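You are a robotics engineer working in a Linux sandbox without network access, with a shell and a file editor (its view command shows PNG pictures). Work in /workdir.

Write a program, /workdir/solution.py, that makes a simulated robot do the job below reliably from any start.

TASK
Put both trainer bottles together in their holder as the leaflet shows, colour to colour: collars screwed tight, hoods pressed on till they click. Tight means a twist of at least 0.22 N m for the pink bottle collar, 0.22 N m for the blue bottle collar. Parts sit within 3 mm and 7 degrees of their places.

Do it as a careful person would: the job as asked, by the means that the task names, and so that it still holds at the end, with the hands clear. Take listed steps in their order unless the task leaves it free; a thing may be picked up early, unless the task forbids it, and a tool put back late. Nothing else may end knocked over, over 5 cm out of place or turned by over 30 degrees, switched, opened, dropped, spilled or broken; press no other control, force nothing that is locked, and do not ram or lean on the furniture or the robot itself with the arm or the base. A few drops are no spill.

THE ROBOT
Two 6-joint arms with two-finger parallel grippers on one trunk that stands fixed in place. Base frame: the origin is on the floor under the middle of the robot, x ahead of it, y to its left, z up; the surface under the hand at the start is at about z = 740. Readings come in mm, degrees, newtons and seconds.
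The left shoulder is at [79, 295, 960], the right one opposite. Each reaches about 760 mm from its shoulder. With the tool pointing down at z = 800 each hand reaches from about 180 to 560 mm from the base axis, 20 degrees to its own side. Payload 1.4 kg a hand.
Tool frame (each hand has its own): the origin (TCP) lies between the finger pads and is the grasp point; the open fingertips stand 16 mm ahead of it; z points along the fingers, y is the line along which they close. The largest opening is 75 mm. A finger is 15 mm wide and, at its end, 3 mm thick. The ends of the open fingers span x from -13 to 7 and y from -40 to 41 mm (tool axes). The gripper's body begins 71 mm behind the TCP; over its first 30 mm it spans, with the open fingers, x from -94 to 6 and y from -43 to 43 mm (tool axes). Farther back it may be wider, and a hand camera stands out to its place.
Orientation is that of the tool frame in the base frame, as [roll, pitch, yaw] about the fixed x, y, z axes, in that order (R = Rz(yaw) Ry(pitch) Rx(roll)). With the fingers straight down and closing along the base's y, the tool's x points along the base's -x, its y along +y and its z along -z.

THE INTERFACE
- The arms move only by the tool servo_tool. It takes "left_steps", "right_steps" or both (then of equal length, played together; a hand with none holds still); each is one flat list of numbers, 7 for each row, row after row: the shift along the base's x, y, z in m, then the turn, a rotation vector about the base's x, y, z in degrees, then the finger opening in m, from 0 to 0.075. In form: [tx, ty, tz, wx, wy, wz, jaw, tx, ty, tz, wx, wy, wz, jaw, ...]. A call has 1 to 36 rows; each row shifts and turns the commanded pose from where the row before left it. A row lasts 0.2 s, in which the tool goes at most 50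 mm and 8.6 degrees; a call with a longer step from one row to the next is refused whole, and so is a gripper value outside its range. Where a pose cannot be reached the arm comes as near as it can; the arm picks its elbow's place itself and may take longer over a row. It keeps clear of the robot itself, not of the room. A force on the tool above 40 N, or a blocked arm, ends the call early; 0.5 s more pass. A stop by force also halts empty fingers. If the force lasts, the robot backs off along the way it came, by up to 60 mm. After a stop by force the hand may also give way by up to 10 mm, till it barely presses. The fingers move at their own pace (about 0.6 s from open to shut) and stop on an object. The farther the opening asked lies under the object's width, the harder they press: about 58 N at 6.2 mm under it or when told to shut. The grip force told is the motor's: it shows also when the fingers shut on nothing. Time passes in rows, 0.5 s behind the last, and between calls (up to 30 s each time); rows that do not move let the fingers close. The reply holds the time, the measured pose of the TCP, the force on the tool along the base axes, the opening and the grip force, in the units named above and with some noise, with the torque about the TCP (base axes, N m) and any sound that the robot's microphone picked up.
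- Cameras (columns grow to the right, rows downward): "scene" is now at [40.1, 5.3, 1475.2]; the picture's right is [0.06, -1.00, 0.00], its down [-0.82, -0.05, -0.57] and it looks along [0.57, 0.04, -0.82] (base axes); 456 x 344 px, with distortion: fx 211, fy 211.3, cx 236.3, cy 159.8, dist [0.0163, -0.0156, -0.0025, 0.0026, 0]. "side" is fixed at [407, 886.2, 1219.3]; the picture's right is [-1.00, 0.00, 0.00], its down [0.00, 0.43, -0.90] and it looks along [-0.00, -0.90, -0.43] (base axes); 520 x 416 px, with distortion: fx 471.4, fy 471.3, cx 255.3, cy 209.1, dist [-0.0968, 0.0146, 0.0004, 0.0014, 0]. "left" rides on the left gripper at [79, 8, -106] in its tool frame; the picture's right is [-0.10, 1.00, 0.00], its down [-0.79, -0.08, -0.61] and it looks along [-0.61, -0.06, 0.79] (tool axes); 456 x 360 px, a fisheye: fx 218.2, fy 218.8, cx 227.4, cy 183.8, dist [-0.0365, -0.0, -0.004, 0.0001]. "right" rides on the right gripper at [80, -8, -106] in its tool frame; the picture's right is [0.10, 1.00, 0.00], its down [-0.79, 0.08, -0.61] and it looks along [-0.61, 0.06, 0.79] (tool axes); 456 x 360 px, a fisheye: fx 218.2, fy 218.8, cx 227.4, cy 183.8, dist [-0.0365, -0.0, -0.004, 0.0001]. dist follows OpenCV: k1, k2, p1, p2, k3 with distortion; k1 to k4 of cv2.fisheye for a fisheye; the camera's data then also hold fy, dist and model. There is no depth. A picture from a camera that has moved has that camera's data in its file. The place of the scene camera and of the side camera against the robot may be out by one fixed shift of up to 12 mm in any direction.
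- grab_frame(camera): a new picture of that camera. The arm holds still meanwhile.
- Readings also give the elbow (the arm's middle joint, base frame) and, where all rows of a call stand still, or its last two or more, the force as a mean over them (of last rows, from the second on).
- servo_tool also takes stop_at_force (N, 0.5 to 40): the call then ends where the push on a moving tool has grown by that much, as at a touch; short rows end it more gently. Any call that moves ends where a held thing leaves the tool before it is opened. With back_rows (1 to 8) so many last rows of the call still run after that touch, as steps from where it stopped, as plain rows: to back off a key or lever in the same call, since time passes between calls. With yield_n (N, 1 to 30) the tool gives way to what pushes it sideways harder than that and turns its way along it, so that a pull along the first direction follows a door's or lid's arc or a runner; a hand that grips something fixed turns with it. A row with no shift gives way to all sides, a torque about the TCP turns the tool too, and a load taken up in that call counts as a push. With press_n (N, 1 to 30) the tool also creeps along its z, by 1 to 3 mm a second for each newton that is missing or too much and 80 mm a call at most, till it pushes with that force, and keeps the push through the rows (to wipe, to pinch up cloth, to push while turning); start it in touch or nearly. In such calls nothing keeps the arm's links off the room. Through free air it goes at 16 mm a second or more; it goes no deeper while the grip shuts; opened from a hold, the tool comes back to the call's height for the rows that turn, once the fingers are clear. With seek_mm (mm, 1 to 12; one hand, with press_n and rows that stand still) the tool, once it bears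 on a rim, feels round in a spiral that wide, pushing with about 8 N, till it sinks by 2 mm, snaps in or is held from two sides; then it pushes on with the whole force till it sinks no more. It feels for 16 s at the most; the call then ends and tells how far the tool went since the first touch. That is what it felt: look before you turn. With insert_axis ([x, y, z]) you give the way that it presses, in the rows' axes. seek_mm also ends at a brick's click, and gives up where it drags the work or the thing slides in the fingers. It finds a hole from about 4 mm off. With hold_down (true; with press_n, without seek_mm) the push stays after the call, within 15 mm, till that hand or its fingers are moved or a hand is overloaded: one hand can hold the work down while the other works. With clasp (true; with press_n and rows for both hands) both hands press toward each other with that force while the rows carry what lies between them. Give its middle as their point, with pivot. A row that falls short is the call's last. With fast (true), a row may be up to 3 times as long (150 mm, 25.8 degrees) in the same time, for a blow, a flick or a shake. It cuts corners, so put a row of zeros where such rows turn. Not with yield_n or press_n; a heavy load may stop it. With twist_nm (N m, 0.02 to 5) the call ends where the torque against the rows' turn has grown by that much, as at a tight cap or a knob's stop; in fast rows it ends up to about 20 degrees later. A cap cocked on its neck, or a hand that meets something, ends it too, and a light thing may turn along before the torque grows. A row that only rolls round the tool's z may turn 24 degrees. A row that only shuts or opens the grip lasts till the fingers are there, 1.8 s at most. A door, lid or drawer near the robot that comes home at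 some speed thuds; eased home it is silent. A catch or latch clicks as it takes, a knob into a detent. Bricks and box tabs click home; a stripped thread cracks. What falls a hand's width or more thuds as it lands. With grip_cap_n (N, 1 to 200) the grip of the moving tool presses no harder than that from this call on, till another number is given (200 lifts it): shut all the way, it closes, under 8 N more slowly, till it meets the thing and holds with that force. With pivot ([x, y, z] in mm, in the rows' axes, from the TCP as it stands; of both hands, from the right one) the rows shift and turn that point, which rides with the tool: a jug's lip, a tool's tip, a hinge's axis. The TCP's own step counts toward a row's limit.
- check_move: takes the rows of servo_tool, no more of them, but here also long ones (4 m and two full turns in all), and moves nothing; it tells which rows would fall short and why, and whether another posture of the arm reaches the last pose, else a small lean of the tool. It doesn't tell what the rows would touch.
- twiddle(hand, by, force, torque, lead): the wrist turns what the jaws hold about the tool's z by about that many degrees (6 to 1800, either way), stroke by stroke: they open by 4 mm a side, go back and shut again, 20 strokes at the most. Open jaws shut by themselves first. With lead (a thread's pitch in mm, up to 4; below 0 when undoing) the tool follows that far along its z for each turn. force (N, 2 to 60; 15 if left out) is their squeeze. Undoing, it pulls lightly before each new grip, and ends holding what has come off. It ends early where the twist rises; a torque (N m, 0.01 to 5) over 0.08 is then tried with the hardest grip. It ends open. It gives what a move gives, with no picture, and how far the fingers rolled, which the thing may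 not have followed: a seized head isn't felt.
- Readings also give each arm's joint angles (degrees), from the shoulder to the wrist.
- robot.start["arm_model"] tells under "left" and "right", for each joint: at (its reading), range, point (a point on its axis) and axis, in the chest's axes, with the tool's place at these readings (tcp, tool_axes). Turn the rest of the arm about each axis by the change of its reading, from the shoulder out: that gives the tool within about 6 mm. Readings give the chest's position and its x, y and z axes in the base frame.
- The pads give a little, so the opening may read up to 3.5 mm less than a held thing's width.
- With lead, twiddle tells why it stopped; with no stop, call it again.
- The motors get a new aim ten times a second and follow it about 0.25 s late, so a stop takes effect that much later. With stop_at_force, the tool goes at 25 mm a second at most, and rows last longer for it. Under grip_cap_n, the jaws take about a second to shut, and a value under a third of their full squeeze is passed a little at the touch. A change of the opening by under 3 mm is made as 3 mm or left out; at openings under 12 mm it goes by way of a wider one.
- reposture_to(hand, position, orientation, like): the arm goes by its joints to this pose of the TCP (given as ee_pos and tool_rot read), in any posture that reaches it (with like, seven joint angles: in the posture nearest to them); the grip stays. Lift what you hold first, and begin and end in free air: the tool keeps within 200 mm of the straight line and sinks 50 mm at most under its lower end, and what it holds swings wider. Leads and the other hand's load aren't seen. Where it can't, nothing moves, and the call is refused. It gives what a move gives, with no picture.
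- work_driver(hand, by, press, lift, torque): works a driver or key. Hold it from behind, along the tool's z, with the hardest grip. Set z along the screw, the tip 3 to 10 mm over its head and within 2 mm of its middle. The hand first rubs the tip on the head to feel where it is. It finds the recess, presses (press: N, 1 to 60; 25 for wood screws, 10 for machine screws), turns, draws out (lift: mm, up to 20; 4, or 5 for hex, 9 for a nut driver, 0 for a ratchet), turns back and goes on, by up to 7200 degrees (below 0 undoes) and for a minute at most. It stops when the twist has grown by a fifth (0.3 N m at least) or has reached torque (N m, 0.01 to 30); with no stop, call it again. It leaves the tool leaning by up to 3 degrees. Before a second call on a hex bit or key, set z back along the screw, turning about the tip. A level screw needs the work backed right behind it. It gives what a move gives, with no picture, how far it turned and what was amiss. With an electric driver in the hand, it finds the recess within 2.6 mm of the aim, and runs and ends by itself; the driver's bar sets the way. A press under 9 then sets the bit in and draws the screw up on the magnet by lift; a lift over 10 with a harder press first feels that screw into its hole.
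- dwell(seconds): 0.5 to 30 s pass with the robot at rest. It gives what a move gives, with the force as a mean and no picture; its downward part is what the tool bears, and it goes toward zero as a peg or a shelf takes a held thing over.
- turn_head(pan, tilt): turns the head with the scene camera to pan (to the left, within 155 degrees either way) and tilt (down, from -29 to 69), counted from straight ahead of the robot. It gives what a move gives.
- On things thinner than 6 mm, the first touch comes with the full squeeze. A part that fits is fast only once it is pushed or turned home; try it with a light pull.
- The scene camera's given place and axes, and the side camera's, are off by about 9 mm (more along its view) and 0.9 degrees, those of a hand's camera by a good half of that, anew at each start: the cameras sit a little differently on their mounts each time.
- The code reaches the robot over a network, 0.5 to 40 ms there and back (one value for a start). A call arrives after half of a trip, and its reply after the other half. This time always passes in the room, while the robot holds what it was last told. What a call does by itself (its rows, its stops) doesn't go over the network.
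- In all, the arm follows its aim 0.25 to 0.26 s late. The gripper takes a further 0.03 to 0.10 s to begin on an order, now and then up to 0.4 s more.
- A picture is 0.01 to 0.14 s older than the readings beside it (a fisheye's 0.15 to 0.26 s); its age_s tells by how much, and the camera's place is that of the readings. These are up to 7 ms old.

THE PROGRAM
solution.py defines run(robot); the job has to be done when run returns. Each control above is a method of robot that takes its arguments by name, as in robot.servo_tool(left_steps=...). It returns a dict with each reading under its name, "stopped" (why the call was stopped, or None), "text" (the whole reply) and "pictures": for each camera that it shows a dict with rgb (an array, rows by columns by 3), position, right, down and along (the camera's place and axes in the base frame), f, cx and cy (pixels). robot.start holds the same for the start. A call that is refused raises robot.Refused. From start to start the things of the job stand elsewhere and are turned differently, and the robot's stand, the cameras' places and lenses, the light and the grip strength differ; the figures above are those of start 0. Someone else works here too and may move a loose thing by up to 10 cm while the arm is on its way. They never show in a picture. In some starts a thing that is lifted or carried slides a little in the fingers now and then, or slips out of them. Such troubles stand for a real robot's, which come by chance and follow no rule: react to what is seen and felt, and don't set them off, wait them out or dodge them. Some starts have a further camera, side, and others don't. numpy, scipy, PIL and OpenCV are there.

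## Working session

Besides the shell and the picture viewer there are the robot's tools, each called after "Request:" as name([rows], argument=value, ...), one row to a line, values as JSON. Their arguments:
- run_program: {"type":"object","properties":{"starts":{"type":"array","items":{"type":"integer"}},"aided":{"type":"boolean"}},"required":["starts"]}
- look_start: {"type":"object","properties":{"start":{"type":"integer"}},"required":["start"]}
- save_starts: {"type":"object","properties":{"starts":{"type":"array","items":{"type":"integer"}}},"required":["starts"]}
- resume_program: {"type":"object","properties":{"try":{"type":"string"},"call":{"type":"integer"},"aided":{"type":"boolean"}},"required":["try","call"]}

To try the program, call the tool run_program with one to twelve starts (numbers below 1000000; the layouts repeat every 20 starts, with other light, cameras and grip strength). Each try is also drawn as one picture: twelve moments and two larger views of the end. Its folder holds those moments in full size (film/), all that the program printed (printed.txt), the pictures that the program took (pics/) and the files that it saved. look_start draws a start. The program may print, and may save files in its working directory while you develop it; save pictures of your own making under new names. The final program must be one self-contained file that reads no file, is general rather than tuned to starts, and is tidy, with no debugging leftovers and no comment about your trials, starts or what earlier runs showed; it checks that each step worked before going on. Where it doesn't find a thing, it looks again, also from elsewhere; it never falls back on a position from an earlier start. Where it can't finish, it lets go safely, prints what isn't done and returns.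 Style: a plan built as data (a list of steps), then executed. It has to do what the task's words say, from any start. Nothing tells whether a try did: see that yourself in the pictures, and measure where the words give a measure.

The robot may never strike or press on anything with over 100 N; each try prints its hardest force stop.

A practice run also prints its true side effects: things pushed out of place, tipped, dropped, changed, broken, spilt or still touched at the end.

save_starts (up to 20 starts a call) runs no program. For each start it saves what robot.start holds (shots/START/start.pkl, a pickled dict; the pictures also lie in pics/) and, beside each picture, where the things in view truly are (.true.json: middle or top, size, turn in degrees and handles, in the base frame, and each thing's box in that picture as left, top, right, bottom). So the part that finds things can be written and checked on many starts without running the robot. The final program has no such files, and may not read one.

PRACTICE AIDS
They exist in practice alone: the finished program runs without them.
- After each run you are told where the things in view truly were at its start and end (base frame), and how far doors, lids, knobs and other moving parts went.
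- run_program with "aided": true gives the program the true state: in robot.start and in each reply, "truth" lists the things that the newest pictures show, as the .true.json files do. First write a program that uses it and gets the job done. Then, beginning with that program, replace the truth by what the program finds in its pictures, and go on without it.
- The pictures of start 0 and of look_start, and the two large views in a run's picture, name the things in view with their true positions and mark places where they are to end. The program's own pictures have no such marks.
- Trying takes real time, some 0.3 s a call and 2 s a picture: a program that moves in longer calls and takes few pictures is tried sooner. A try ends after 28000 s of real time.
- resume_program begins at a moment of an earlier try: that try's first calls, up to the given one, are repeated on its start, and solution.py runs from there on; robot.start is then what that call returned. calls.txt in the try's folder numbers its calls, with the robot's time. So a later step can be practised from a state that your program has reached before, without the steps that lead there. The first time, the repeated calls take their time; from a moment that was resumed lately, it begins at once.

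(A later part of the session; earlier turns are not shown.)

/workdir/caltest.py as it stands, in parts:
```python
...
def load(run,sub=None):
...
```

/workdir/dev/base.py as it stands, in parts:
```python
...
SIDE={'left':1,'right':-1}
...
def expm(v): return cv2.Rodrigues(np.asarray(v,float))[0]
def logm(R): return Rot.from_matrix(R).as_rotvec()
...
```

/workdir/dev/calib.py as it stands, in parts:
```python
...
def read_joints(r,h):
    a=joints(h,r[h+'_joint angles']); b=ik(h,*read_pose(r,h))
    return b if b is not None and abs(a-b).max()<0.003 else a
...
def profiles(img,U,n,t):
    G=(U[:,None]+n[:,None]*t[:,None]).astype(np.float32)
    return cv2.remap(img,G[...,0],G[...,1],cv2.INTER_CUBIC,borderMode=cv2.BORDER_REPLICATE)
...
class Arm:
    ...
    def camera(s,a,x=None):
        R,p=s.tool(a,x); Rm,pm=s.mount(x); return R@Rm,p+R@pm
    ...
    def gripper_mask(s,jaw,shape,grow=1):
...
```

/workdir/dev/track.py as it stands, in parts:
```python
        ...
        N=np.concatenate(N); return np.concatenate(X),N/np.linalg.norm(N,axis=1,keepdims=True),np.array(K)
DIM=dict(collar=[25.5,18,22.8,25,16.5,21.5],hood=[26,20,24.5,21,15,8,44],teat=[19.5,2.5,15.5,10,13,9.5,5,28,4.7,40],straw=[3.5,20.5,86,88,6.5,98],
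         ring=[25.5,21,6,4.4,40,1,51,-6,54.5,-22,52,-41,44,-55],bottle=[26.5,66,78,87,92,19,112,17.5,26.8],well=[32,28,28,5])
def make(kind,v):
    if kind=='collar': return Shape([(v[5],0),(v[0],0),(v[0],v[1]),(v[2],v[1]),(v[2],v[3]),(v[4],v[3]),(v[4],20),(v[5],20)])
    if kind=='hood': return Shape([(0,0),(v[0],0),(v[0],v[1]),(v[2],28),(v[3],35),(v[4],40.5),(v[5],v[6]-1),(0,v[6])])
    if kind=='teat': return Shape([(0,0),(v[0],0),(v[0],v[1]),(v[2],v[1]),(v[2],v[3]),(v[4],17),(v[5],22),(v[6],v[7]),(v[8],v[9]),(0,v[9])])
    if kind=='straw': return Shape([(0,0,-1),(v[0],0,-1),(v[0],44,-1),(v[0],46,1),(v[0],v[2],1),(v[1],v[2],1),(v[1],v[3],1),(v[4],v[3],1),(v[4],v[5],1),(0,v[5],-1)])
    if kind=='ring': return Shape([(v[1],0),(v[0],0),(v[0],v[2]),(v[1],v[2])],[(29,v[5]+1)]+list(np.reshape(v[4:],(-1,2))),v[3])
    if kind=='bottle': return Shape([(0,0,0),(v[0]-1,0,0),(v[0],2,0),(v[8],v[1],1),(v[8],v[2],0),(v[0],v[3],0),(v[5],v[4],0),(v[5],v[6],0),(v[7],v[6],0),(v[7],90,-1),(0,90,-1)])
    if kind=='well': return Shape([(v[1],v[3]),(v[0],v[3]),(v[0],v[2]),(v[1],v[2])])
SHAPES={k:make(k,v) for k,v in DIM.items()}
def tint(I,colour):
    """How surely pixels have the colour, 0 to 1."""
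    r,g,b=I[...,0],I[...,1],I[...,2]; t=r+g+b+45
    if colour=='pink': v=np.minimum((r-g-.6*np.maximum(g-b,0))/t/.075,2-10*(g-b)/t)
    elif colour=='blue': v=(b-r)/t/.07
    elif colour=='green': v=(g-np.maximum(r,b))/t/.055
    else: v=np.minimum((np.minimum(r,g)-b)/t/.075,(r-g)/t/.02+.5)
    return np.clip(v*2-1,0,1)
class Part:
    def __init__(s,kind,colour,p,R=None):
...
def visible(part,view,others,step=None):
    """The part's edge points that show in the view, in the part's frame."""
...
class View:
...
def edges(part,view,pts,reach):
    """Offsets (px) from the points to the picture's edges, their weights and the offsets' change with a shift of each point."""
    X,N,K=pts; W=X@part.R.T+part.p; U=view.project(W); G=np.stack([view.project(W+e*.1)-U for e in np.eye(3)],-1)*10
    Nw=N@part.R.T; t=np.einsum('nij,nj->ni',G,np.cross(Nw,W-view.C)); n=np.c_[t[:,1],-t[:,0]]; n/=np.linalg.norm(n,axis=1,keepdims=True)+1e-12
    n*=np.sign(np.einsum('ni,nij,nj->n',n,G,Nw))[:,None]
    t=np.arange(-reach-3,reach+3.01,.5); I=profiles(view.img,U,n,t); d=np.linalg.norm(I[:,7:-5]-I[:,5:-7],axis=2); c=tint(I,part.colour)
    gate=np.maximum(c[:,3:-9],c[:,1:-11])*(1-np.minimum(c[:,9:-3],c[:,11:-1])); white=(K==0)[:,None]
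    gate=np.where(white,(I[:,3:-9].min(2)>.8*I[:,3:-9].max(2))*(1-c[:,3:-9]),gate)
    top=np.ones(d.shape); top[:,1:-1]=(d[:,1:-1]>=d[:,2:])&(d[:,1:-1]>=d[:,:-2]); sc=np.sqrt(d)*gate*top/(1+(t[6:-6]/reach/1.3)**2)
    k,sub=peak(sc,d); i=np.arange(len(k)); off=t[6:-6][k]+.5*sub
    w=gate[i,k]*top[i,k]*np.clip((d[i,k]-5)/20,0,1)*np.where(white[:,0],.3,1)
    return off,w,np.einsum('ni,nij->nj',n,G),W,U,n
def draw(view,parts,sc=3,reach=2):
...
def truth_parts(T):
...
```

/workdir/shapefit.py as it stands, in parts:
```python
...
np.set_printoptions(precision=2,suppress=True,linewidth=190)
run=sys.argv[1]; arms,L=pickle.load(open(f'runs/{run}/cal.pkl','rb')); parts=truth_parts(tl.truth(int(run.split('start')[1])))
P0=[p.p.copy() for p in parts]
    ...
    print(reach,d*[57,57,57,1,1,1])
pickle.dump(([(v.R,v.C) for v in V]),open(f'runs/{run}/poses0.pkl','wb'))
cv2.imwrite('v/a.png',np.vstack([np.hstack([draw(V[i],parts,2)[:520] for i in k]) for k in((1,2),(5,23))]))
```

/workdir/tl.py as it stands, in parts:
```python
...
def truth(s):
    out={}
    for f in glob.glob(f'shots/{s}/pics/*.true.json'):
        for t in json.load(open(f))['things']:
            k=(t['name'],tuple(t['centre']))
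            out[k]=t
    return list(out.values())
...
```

View /workdir/v/a.png

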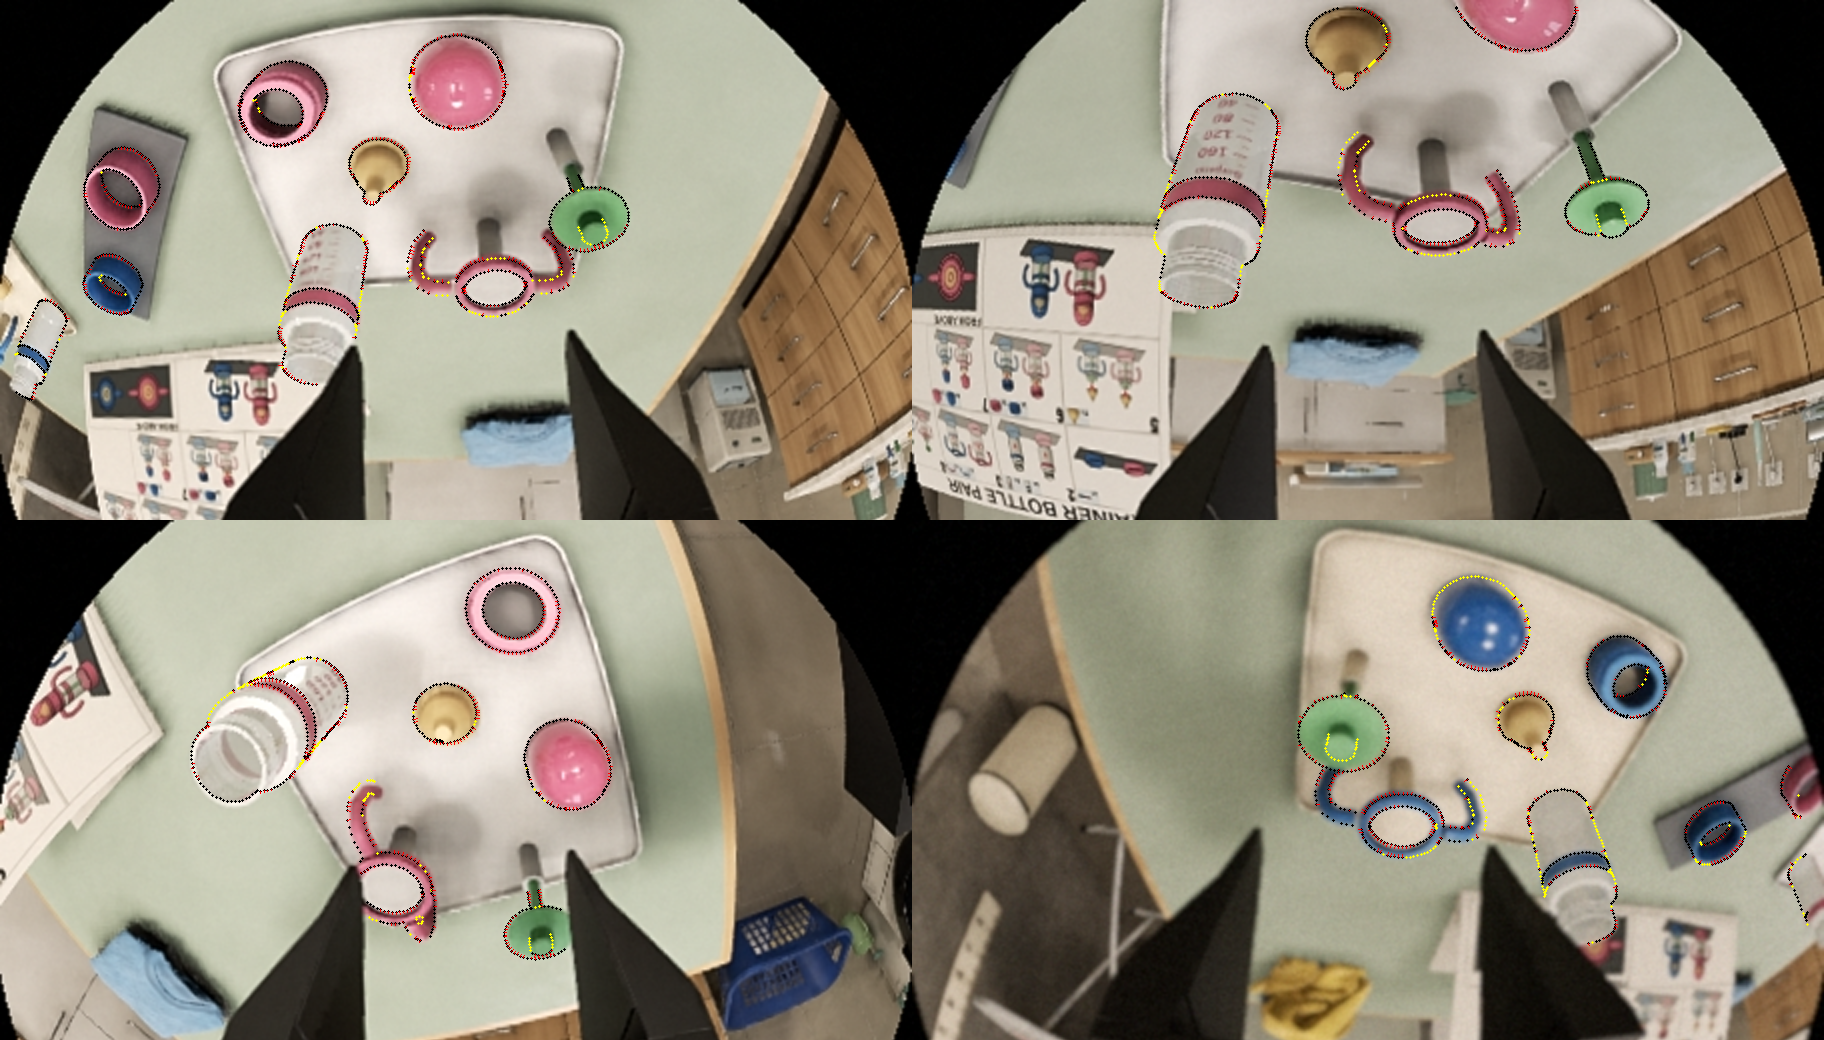

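```bash
cd /workdir; python3 - <<'E'
s=open('dev/track.py').read()
s=s.replace("    return np.clip(v*2-1,0,1)\n","    return v\n")
s=s.replace("""t=np.arange(-reach-3,reach+3.01,.5); I=profiles(view.img,U,n,t); d=np.linalg.norm(I[:,7:-5]-I[:,5:-7],axis=2); c=tint(I,part.colour)
    gate=np.maximum(c[:,3:-9],c[:,1:-11])*(1-np.minimum(c[:,9:-3],c[:,11:-1])); white=(K==0)[:,None]
    gate=np.where(white,(I[:,3:-9].min(2)>.8*I[:,3:-9].max(2))*(1-c[:,3:-9]),gate)""",
"""t=np.arange(-reach-3,reach+3.01,.5); along=n[:,::-1]*[.7,-.7]; I=(profiles(view.img,U+along,n,t)+profiles(view.img,U-along,n,t))/2
    d=np.linalg.norm(I[:,7:-5]-I[:,5:-7]+.5*(I[:,8:-4]-I[:,4:-8]),axis=2)/2; c=tint(I,part.colour); white=(K==0)[:,None]
    ins=np.maximum(np.maximum(c[:,4:-8],c[:,2:-10]),c[:,:-12]); out=np.minimum(c[:,9:-3],c[:,11:-1])
    gate=np.clip(2.5*(ins-out)-.5,0,1)*np.clip(3*ins-1,0,1)*np.clip(2-2*out,0,1)
    gate=np.where(white,(I[:,3:-9].min(2)>.8*I[:,3:-9].max(2))*(ins<.5),gate)""")
s=s.replace("np.clip((d[i,k]-5)/20,0,1)","np.clip((d[i,k]-4)/16,0,1)")
open('dev/track.py','w').write(s)
E
cat > shapefit2.py <<'E'
import sys,time; sys.path.insert(0,'dev')
from track import *
import track, tl
np.set_printoptions(precision=2,suppress=True,linewidth=190)
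V=[];parts={};Ls={}
for run in sys.argv[1:]:
    arms,L=pickle.load(open(f'runs/{run}/cal.pkl','rb')); parts[run]=truth_parts(tl.truth(int(run.split('start')[1]))); Ls[run]=L
    for e,(R,C) in zip(L,pickle.load(open(f'runs/{run}/poses0.pkl','rb'))):
        v=View(e['pic']['rgb'],arms[e['cam']].lens,R,C,arms[e['cam']].gripper_mask(75,(360,456),2)); v.run=run; v.h=e['cam']; v.R0,v.C0=R,C; V.append(v)
allp=[p for r in parts for p in parts[r]]
for p in allp: p.p0=p.p.copy(); p.R0=p.R.copy()
dim={k:np.array(v,float) for k,v in DIM.items()}; dim0={k:v.copy() for k,v in dim.items()}
o={};N=6*len(V)+6*len(allp)
for k in dim: o[k]=N; N+=len(dim[k])
NB=N; N+=2*len(parts)
def nearest(P,q,closed):
    A=P if closed else P[:-1]; D=(np.roll(P,-1,0) if closed else P[1:])-A; f=np.clip(((q[:,None]-A)*D).sum(2)/(D*D).sum(1),0,1); d=np.linalg.norm(A+D*f[...,None]-q[:,None],axis=2); i=d.argmin(1); k=np.arange(len(q)); return i,f[k,i],d[k,i]
bias=np.zeros(2*len(parts))
for it,reach in enumerate((5,4,3,3,2,2,2,2,2,2)):
    for k in dim: SHAPES[k]=make(k,dim[k])
    dS={k:[make(k,dim[k]+np.eye(len(dim[k]))[j]*.01) for j in range(len(dim[k]))] for k in dim}
    H=np.zeros((N,N)); b=np.zeros(N); res={}
    for vi,v in enumerate(V):
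        for p in parts[v.run]:
            if np.linalg.norm(p.p-v.C)>480: continue
            pts=visible(p,v,parts[v.run])
            if len(pts[0])<8: continue
            bi=2*list(parts).index(v.run)+(v.h=='right')
            off,w,G,W,_,_=edges(p,v,pts,reach); off=off-bias[bi]*(pts[2]>0); res.setdefault((p.kind,p.colour),[]).append(off[w>.2]); w=w/(1+(off/reach*4)**2)/.5**2
            X=pts[0]; sh=p.shape; rr=np.hypot(X[:,0],X[:,1]); i,f,d=nearest(sh.P,np.c_[rr,X[:,2]],True); Js=[]; Gl=G@p.R
            for s2 in dS[p.kind]:
                dP=(s2.P-sh.P)*100; dq=dP[i]*(1-f[:,None])+dP[(i+1)%len(dP)]*f[:,None]; dX=np.c_[X[:,:2]/rr[:,None]*dq[:,:1],dq[:,1]]
                if sh.tube is not None:
                    i2,f2,_=nearest(sh.tube,np.c_[abs(X[:,0]),X[:,2]],False); dP=(s2.tube-sh.tube)*100; dq=dP[i2]*(1-f2[:,None])+dP[i2+1]*f2[:,None]
                    dX=np.where((d>.01)[:,None],np.c_[np.sign(X[:,0])*dq[:,0],0*f2,dq[:,1]]+pts[1]*(s2.tube_r-sh.tube_r)*100,dX)
                Js.append((Gl*dX).sum(1))
            J=np.c_[-np.cross(W-v.C,G),-G,np.cross(W-p.p,G),G,np.array(Js).T,pts[2]>0]; k=6*len(V)+6*allp.index(p)
            idx=np.r_[6*vi:6*vi+6,k:k+6,o[p.kind]:o[p.kind]+len(Js),NB+bi]; H[np.ix_(idx,idx)]+=J.T@(J*w[:,None]); b[idx]+=J.T@(w*off)
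    sig=np.r_[np.tile([.01]*3+[4]*3,len(V)),np.concatenate([[.02 if p.kind in('straw','ring') else 1e-4]*2+[.01,1 if p.kind=='well' else .4,1 if p.kind=='well' else .4,.02] for p in allp]),np.full(NB-6*len(V)-6*len(allp),1. if it>0 else .1),np.full(len(bias),.1)]
    cur=np.r_[np.concatenate([np.r_[logm(v.R@v.R0.T),v.C-v.C0] for v in V]),np.concatenate([np.r_[logm(p.R@p.R0.T),p.p-p.p0] for p in allp]),np.concatenate([(dim[k]-dim0[k])*.3 for k in dim]),bias]
    d=np.linalg.solve(H+np.diag(sig**-2),b-cur/sig**2)
    for i,v in enumerate(V): v.R=expm(d[6*i:6*i+3])@v.R; v.C=v.C+d[6*i+3:6*i+6]
    for i,p in enumerate(allp): k=6*len(V)+6*i; p.R=expm(d[k:k+3])@p.R; p.p=p.p+d[k+3:k+6]
    for k in dim: dim[k]+=d[o[k]:o[k]+len(dim[k])]
    bias+=d[NB:]
print({k[0]+k[1][0]:float(np.median(abs(np.concatenate(r))).round(2)) for k,r in res.items()},bias)
print({k:v.round(2).tolist() for k,v in dim.items()})
for r in parts: print(' '.join(f'{p.kind}{(p.p-p.p0)[:2].round(1)}' for p in parts[r])); w=[p.p for p in parts[r] if p.kind=='well']; print('wells',np.linalg.norm(w[0]-w[1]))
cov=np.linalg.inv(H+np.diag(sig**-2))
for r in parts: pickle.dump([(v.R,v.C,np.linalg.inv(cov[6*i:6*i+6,6*i:6*i+6])) for i,v in enumerate(V) if v.run==r],open(f'runs/{r}/poses1.pkl','wb'))
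pr=parts[sys.argv[1]]
cv2.imwrite('v/a.png',np.vstack([draw(V[2],pr,4)[:640,300:1660],draw(V[23],pr,4)[150:800,460:1820]]))
E
python3 shapefit.py 004_start9; time python3 shapefit2.py 004_start1 004_start9
```

```text
14 [-0.11  0.46  0.47 -7.85  0.97  7.75]
14 [-0.08 -0.68  0.19 -2.    0.21  1.4 ]
10 [-0.04 -0.19  0.02 -0.33  0.06  0.08]
8 [-0.02 -0.04 -0.   -0.05  0.02 -0.01]
6 [-0.01 -0.01 -0.   -0.01  0.01 -0.03]
4 [-0.02 -0.01 -0.01  0.01  0.   -0.07]
{'wellp': 0.2, 'bottlep': 0.25, 'ringp': 0.25, 'strawg': 0.21, 'teaty': 0.21, 'collarp': 0.24, 'hoodp': 0.4, 'wellb': 0.2, 'collarb': 0.24, 'bottleb': 0.23, 'hoodb': 0.33, 'ringb': 0.21} [-0.12 -0.29 -0.11 -0.21]
{'collar': [25.64, 21.72, 25.34, 22.73, 15.66, 21.18], 'hood': [25.06, 7.15, 23.32, 21.55, 16.82, 8.0, 44.0], 'teat': [20.47, 3.03, 17.63, 9.84, 14.71, 9.84, 5.75, 27.88, 5.82, 37.01], 'straw': [3.69, 20.24, 85.39, 88.02, 7.3, 98.21], 'ring': [26.49, 19.45, 5.35, 4.91, 42.38, 0.68, 46.79, -4.22, 51.89, -16.04, 49.88, -37.38, 40.01, -55.39], 'bottle': [25.25, 66.43, 78.6, 88.31, 95.07, 20.21, 112.69, 17.5, 26.9], 'well': [32.48, 27.67, 28.24, 7.47]}
well[0.3 0.3] well[0.6 0.5] bottle[0.5 0.4] ring[-0.3 -0.3] straw[-0.4 -0.3] teat[-0.1  0.6] bottle[-0.2  0.6] ring[ 0.6 -0.3] straw[-0.3 -0.2] teat[-0.2 -0.5] collar[0.5 0.3] hood[ 0.2 -0.1] collar[ 0.4 -0.4] hood[-0.1 -0. ]
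wells 130.06612439282108
well[ 0.2 -0.3] well[-0.  -0.3] bottle[-0.1  0.5] ring[-0.4 -0.7] straw[ 0.3 -0.1] teat[ 0.2 -0. ] bottle[0.2 0.6] ring[-0.2  0.2] straw[ 0.1 -0.9] teat[ 0.4 -0.5] collar[0.1 0.7] hood[-0.2  0.1] collar[-0.1 -0. ] hood[-0.3  0.2]
wells 129.8309268014219
real	0m25.198s
user	0m24.744s
sys	0m0.444s
```

View /workdir/v/a.png

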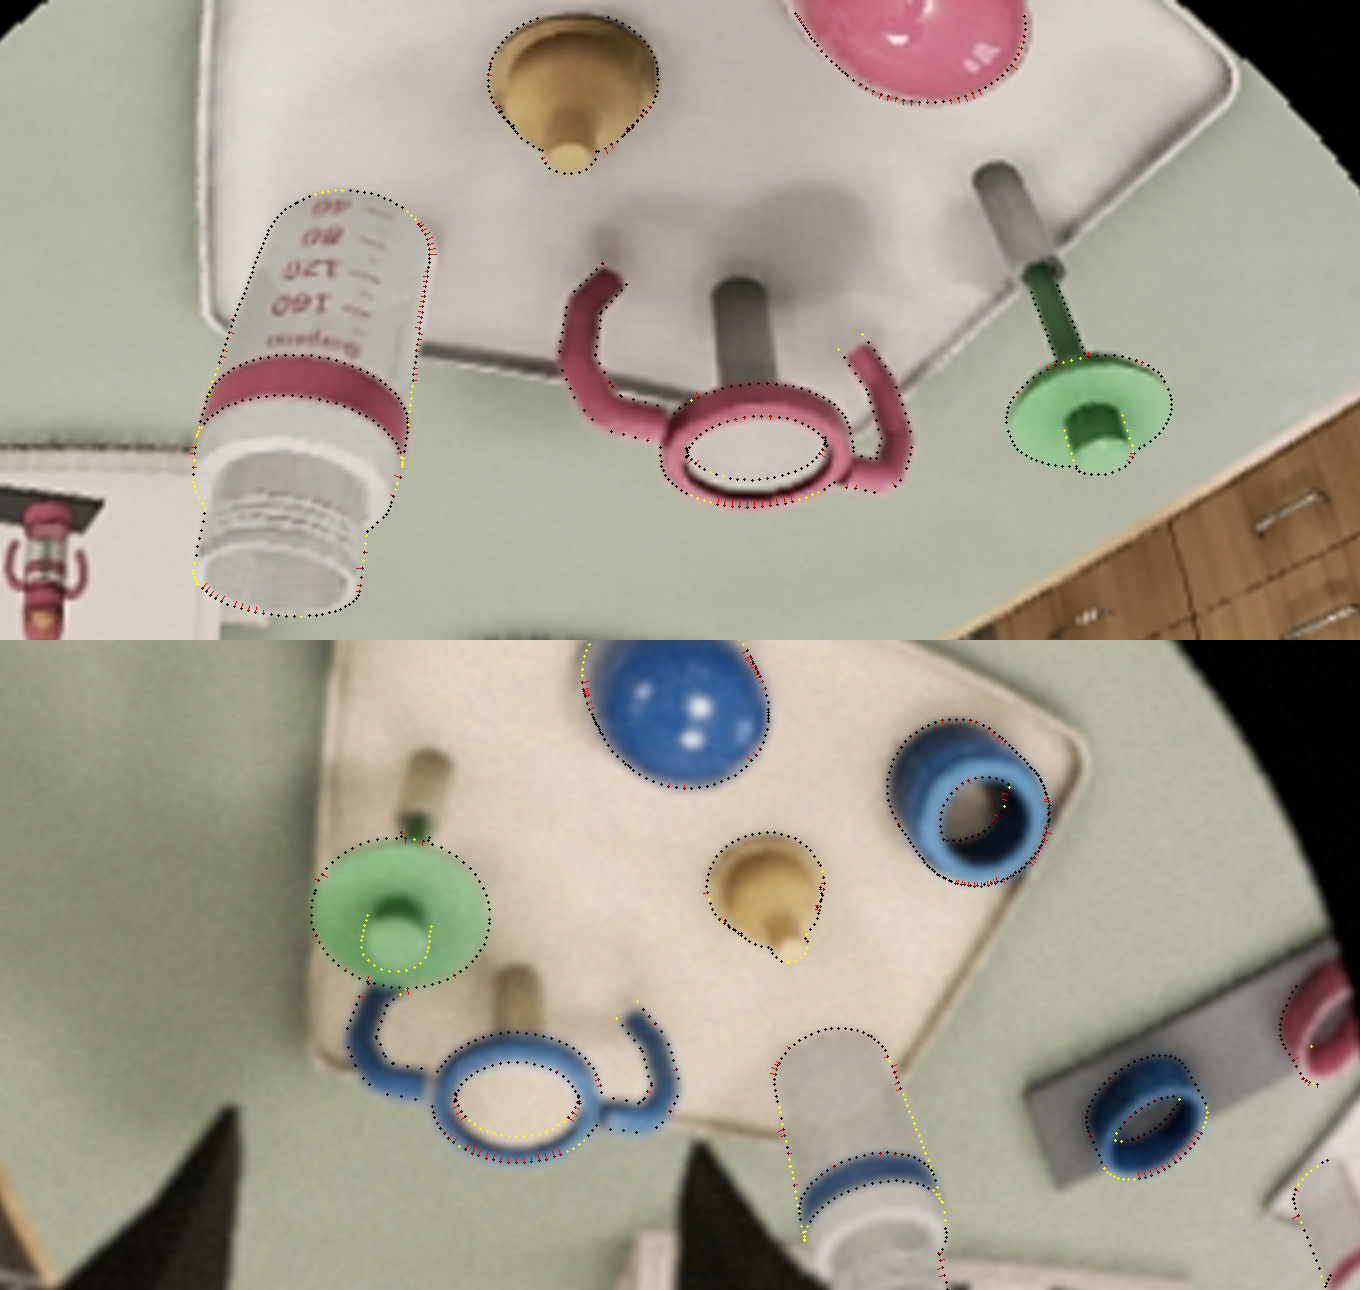

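```bash
cd /workdir; cat > errfit2.py <<'E'
import sys; sys.path.insert(0,'dev')
from calib import *
from scipy.optimize import least_squares
np.set_printoptions(precision=2,suppress=True,linewidth=190)
U=np.r_[[57.3]*9,[1]*3,[57.3]*4]
for run in sys.argv[1:]:
  arms,L=pickle.load(open(f'runs/{run}/cal.pkl','rb')); P=pickle.load(open(f'runs/{run}/poses1.pkl','rb'))
  for h in SIDE:
    arm=arms[h]; D=[(read_joints(e['r'],h),R,C,np.linalg.cholesky(np.linalg.inv(np.linalg.inv(I)+np.diag([.0012**2]*3+[.4**2]*3))).T) for e,(R,C,I) in zip(L,P) if e['cam']==h]
    for mode in(0,1):
      def res(y):
        out=[]
        for a,R,C,W in D:
            R0,C0=arm.camera(a,y[:16]/U); B=np.array([60,300*SIDE[h],960]); G=expm(np.r_[y[19:21],0]/57.3*mode); R0=G@R0; C0=G@(C0-B)+B+y[16:19]*mode; out.append(np.r_[logm(R@R0.T),C-C0])
        return np.array(out)
      f=lambda y:np.r_[np.concatenate([d[3]@r for d,r in zip(D,res(y))]),np.linalg.cholesky(arm.info).T@(y[:16]/U-arm.mean),y[16:]/[10,10,10,1,1]]
      r=least_squares(f,np.r_[arm.x*U,np.zeros(5)],loss='soft_l1'); e=res(r.x)*U[6:12]
      print(run,h,mode,r.x,'cost',r.cost.round(),'med',np.median(abs(e),0))
E
python3 errfit2.py 004_start1 004_start9
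```

```text
004_start1 left 0 [ 0.03 -3.87  2.98 -2.27 -0.25 -2.38  0.41 -0.17 -0.38 12.42 -1.06 -3.2   0.19 -0.15  0.66  0.47  0.    0.    0.    0.    0.  ] cost 240.0 med [0.23 0.19 0.11 1.5  2.27 0.43]
004_start1 left 1 [ 0.07 -0.24  1.01 -3.15 -0.04 -2.47  0.42 -0.01 -0.32 11.92 -0.91 -2.87  0.05  0.04  0.44  0.42 -7.92  1.47  5.29  0.15 -0.87] cost 82.0 med [0.09 0.13 0.06 0.68 0.27 0.43]
004_start1 right 0 [ 0.71  2.27 -3.9   2.92  2.67  0.13  0.03  0.01  0.73 -1.02 -0.94  2.16 -0.06  0.24  0.52  0.29  0.    0.    0.    0.    0.  ] cost 372.0 med [0.16 0.22 0.14 1.51 3.53 0.9 ]
004_start1 right 1 [ 0.81 -0.72  0.57  2.24  2.59  0.47 -0.07 -0.11  0.62 -0.88 -1.34  2.28  0.06  0.04  0.48  0.83 11.94  3.75  0.16 -0.16 -0.57] cost 113.0 med [0.16 0.12 0.14 0.39 0.7  0.48]
004_start9 left 0 [-0.56 -5.1   5.05 -3.95 -0.85  3.18 -0.42 -0.47 -0.71 -8.45  1.26  6.9   0.21 -0.29  0.4   1.1   0.    0.    0.    0.    0.  ] cost 337.0 med [0.18 0.12 0.19 1.55 4.07 1.11]
004_start9 left 1 [ -0.15  -0.44   0.26  -3.82  -0.96   3.22  -0.27  -0.37  -0.44  -8.86   1.98   7.37   0.04   0.     0.38   0.37 -14.64  -3.29   3.27  -0.06  -0.25] cost 89.0 med [0.08 0.12 0.13 0.72 0.56 0.49]
004_start9 right 0 [-0.61 -4.    3.1  -2.45 -2.12 -1.16 -0.11 -0.44  0.41  1.37 -1.24  4.    0.2  -0.15  0.6   0.65  0.    0.    0.    0.    0.  ] cost 202.0 med [0.1  0.29 0.1  1.1  1.21 1.22]
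004_start9 right 1 [-0.83 -0.81  1.45 -2.83 -2.65 -1.32 -0.03 -0.39  0.56  1.21 -0.82  4.25  0.06 -0.07  0.44  0.36 -7.47 -1.04  3.43 -0.39 -0.6 ] cost 85.0 med [0.1  0.12 0.08 0.43 0.41 0.72]
```

```bash
cd /workdir; python3 - <<'E'
s=open('dev/track.py').read()
s=s.replace("I=(profiles(view.img,U+along,n,t)+profiles(view.img,U-along,n,t))/2\n","I=(profiles(view.img,U+along,n,t)+profiles(view.img,U-along,n,t))/2\n    Q=np.maximum(I,0)**GAM/150**(GAM-1)/GAM\n")
s=s.replace("d=np.linalg.norm(I[:,7:-5]-I[:,5:-7]+.5*(I[:,8:-4]-I[:,4:-8]),axis=2)/2; c=tint(I,part.colour); white=(K==0)[:,None]",
"g=(Q[:,7:-5]-Q[:,5:-7]+.5*(Q[:,8:-4]-Q[:,4:-8]))/2; c=tint(I,part.colour); white=(K==0)[:,None]\n    full=np.linalg.norm(g,axis=2); hue=np.maximum(-g@HUE[part.colour],0); d=np.where(white,full,LUM*full+(1-LUM)*3*hue)")
s=s.replace("def tint(","GAM=float(os.environ.get('GAM',1)); LUM=float(os.environ.get('LUM',1))\nHUE=dict(pink=np.array([.7,-.7,0]),blue=np.array([-.7,0,.7]),green=np.array([-.55,.8,-.25]),yellow=np.array([.55,.25,-.8]))\ndef tint(")
s=s.replace("DIM=dict(collar=[25.5,18,22.8,25,16.5,21.5],hood=[26,20,24.5,21,15,8,44],teat=[19.5,2.5,15.5,10,13,9.5,5,28,4.7,40],straw=[3.5,20.5,86,88,6.5,98],","DIM=dict(collar=[25.5,18,23.5,24.5,16,21.3],hood=[25.5,18,24,21.5,16,8,44],teat=[20,2.5,16.5,10,14.5,9.8,5.5,28,5.5,38],straw=[3.6,20.3,85.5,88,7.2,98],")
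s=s.replace("ring=[25.5,21,6,4.4,40,1,51,-6,54.5,-22,52,-41,44,-55],bottle=[26.5,66,78,87,92,19,112,17.5,26.8],well=[32,28,28,5])","ring=[26,20.5,6,4.8,41,1,47,-4,52,-17,50,-37,42,-52],bottle=[26,66.4,78.6,88.3,94,20,112.3,17.5,26.9],well=[32.4,27.8,28,6])")
open('dev/track.py','w').write(s)
s=open('shapefit2.py').read()
s=s.replace("for r in parts: print(' '.join","print('rms',np.sqrt(np.mean(np.minimum(np.concatenate([np.concatenate(r) for r in res.values()])**2,1))),sum(len(np.concatenate(r)) for r in res.values()),np.std([(p.p-p.p0)[:2] for p in allp]))\nif 0: print(' '.join")
open('shapefit2.py','w').write(s)
E
for g in 1 2.2; do for l in 1 0.3 0; do (GAM=$g LUM=$l OMP_NUM_THREADS=1 python3 shapefit2.py 004_start1 004_start9 > /tmp/o_${g}_$l.txt) & [ $l = 0.3 ] && wait; done; wait; done; for f in /tmp/o_*; do echo $f; sed -n '1p;3p' $f; done; sed -n 2p /tmp/o_1_0.3.txt;  sed -n 2p /tmp/o_2.2_0.3.txt
```

```text
/tmp/o_1_0.3.txt
{'wellp': 0.2, 'bottlep': 0.25, 'ringp': 0.19, 'strawg': 0.17, 'teaty': 0.18, 'collarp': 0.21, 'hoodp': 0.29, 'wellb': 0.17, 'collarb': 0.21, 'bottleb': 0.23, 'hoodb': 0.31, 'ringb': 0.18} [-0.12 -0.4  -0.08 -0.23]
rms 0.3964337914451596 52541 0.36177292690293245
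/tmp/o_1_0.txt
{'wellp': 0.24, 'bottlep': 0.28, 'ringp': 0.22, 'strawg': 0.2, 'teaty': 0.22, 'collarp': 0.26, 'hoodp': 0.3, 'wellb': 0.18, 'collarb': 0.25, 'bottleb': 0.28, 'hoodb': 0.31, 'ringb': 0.22} [-0.13 -0.43 -0.04 -0.26]
rms 0.42220099264688105 51681 0.39664728218249345
/tmp/o_1_1.txt
{'wellp': 0.2, 'bottlep': 0.25, 'ringp': 0.25, 'strawg': 0.21, 'teaty': 0.21, 'collarp': 0.23, 'hoodp': 0.39, 'wellb': 0.2, 'collarb': 0.24, 'bottleb': 0.23, 'hoodb': 0.33, 'ringb': 0.2} [-0.12 -0.29 -0.11 -0.22]
rms 0.4437859724925194 50809 0.3648388969474158
/tmp/o_2.2_0.3.txt
{'wellp': 0.21, 'bottlep': 0.26, 'ringp': 0.28, 'strawg': 0.18, 'teaty': 0.21, 'collarp': 0.18, 'hoodp': 0.24, 'wellb': 0.19, 'collarb': 0.15, 'bottleb': 0.23, 'hoodb': 0.26, 'ringb': 0.23} [0.26 0.21 0.23 0.23]
rms 0.42433195453878764 50447 0.3567179688596015
/tmp/o_2.2_0.txt
{'wellp': 0.24, 'bottlep': 0.31, 'ringp': 0.29, 'strawg': 0.28, 'teaty': 0.38, 'collarp': 0.29, 'hoodp': 0.28, 'wellb': 0.22, 'collarb': 0.17, 'bottleb': 0.25, 'hoodb': 0.26, 'ringb': 0.2} [0.57 0.37 0.46 0.47]
rms 0.46186515946335066 48147 0.3692621192118185
/tmp/o_2.2_1.txt
{'wellp': 0.21, 'bottlep': 0.25, 'ringp': 0.27, 'strawg': 0.18, 'teaty': 0.19, 'collarp': 0.23, 'hoodp': 0.33, 'wellb': 0.23, 'collarb': 0.21, 'bottleb': 0.24, 'hoodb': 0.32, 'ringb': 0.22} [ 0.   -0.03 -0.01 -0.05]
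rms 0.450443296869168 50457 0.3256405322781165
{'collar': [25.51, 22.19, 25.32, 22.78, 15.46, 21.41], 'hood': [24.48, 13.43, 23.19, 20.78, 16.78, 8.0, 44.0], 'teat': [20.27, 3.49, 20.19, 3.11, 14.66, 10.22, 5.93, 28.26, 5.74, 36.95], 'straw': [3.78, 20.27, 85.63, 87.87, 7.39, 97.95], 'ring': [26.27, 19.92, 6.21, 4.91, 41.56, 0.99, 45.76, -2.13, 51.94, -15.33, 50.03, -37.14, 40.53, -54.64], 'bottle': [25.26, 66.47, 78.63, 88.21, 95.49, 20.18, 112.66, 17.5, 26.96], 'well': [32.57, 27.53, 27.85, 7.86]}
{'collar': [25.67, 20.5, 22.83, 24.98, 17.1, 21.16], 'hood': [24.3, 20.31, 23.37, 20.81, 15.66, 8.0, 44.0], 'teat': [20.26, 2.74, 19.92, 2.69, 14.12, 10.54, 7.24, 28.19, 4.98, 36.97], 'straw': [3.92, 20.12, 86.24, 86.26, 7.14, 95.94], 'ring': [26.24, 20.13, 4.72, 5.13, 41.4, -0.62, 45.58, -3.53, 51.89, -16.78, 50.07, -38.44, 41.74, -53.99], 'bottle': [25.81, 65.41, 78.17, 85.51, 95.35, 20.07, 111.63, 17.5, 26.97], 'well': [31.66, 28.6, 27.95, 6.22]}
```

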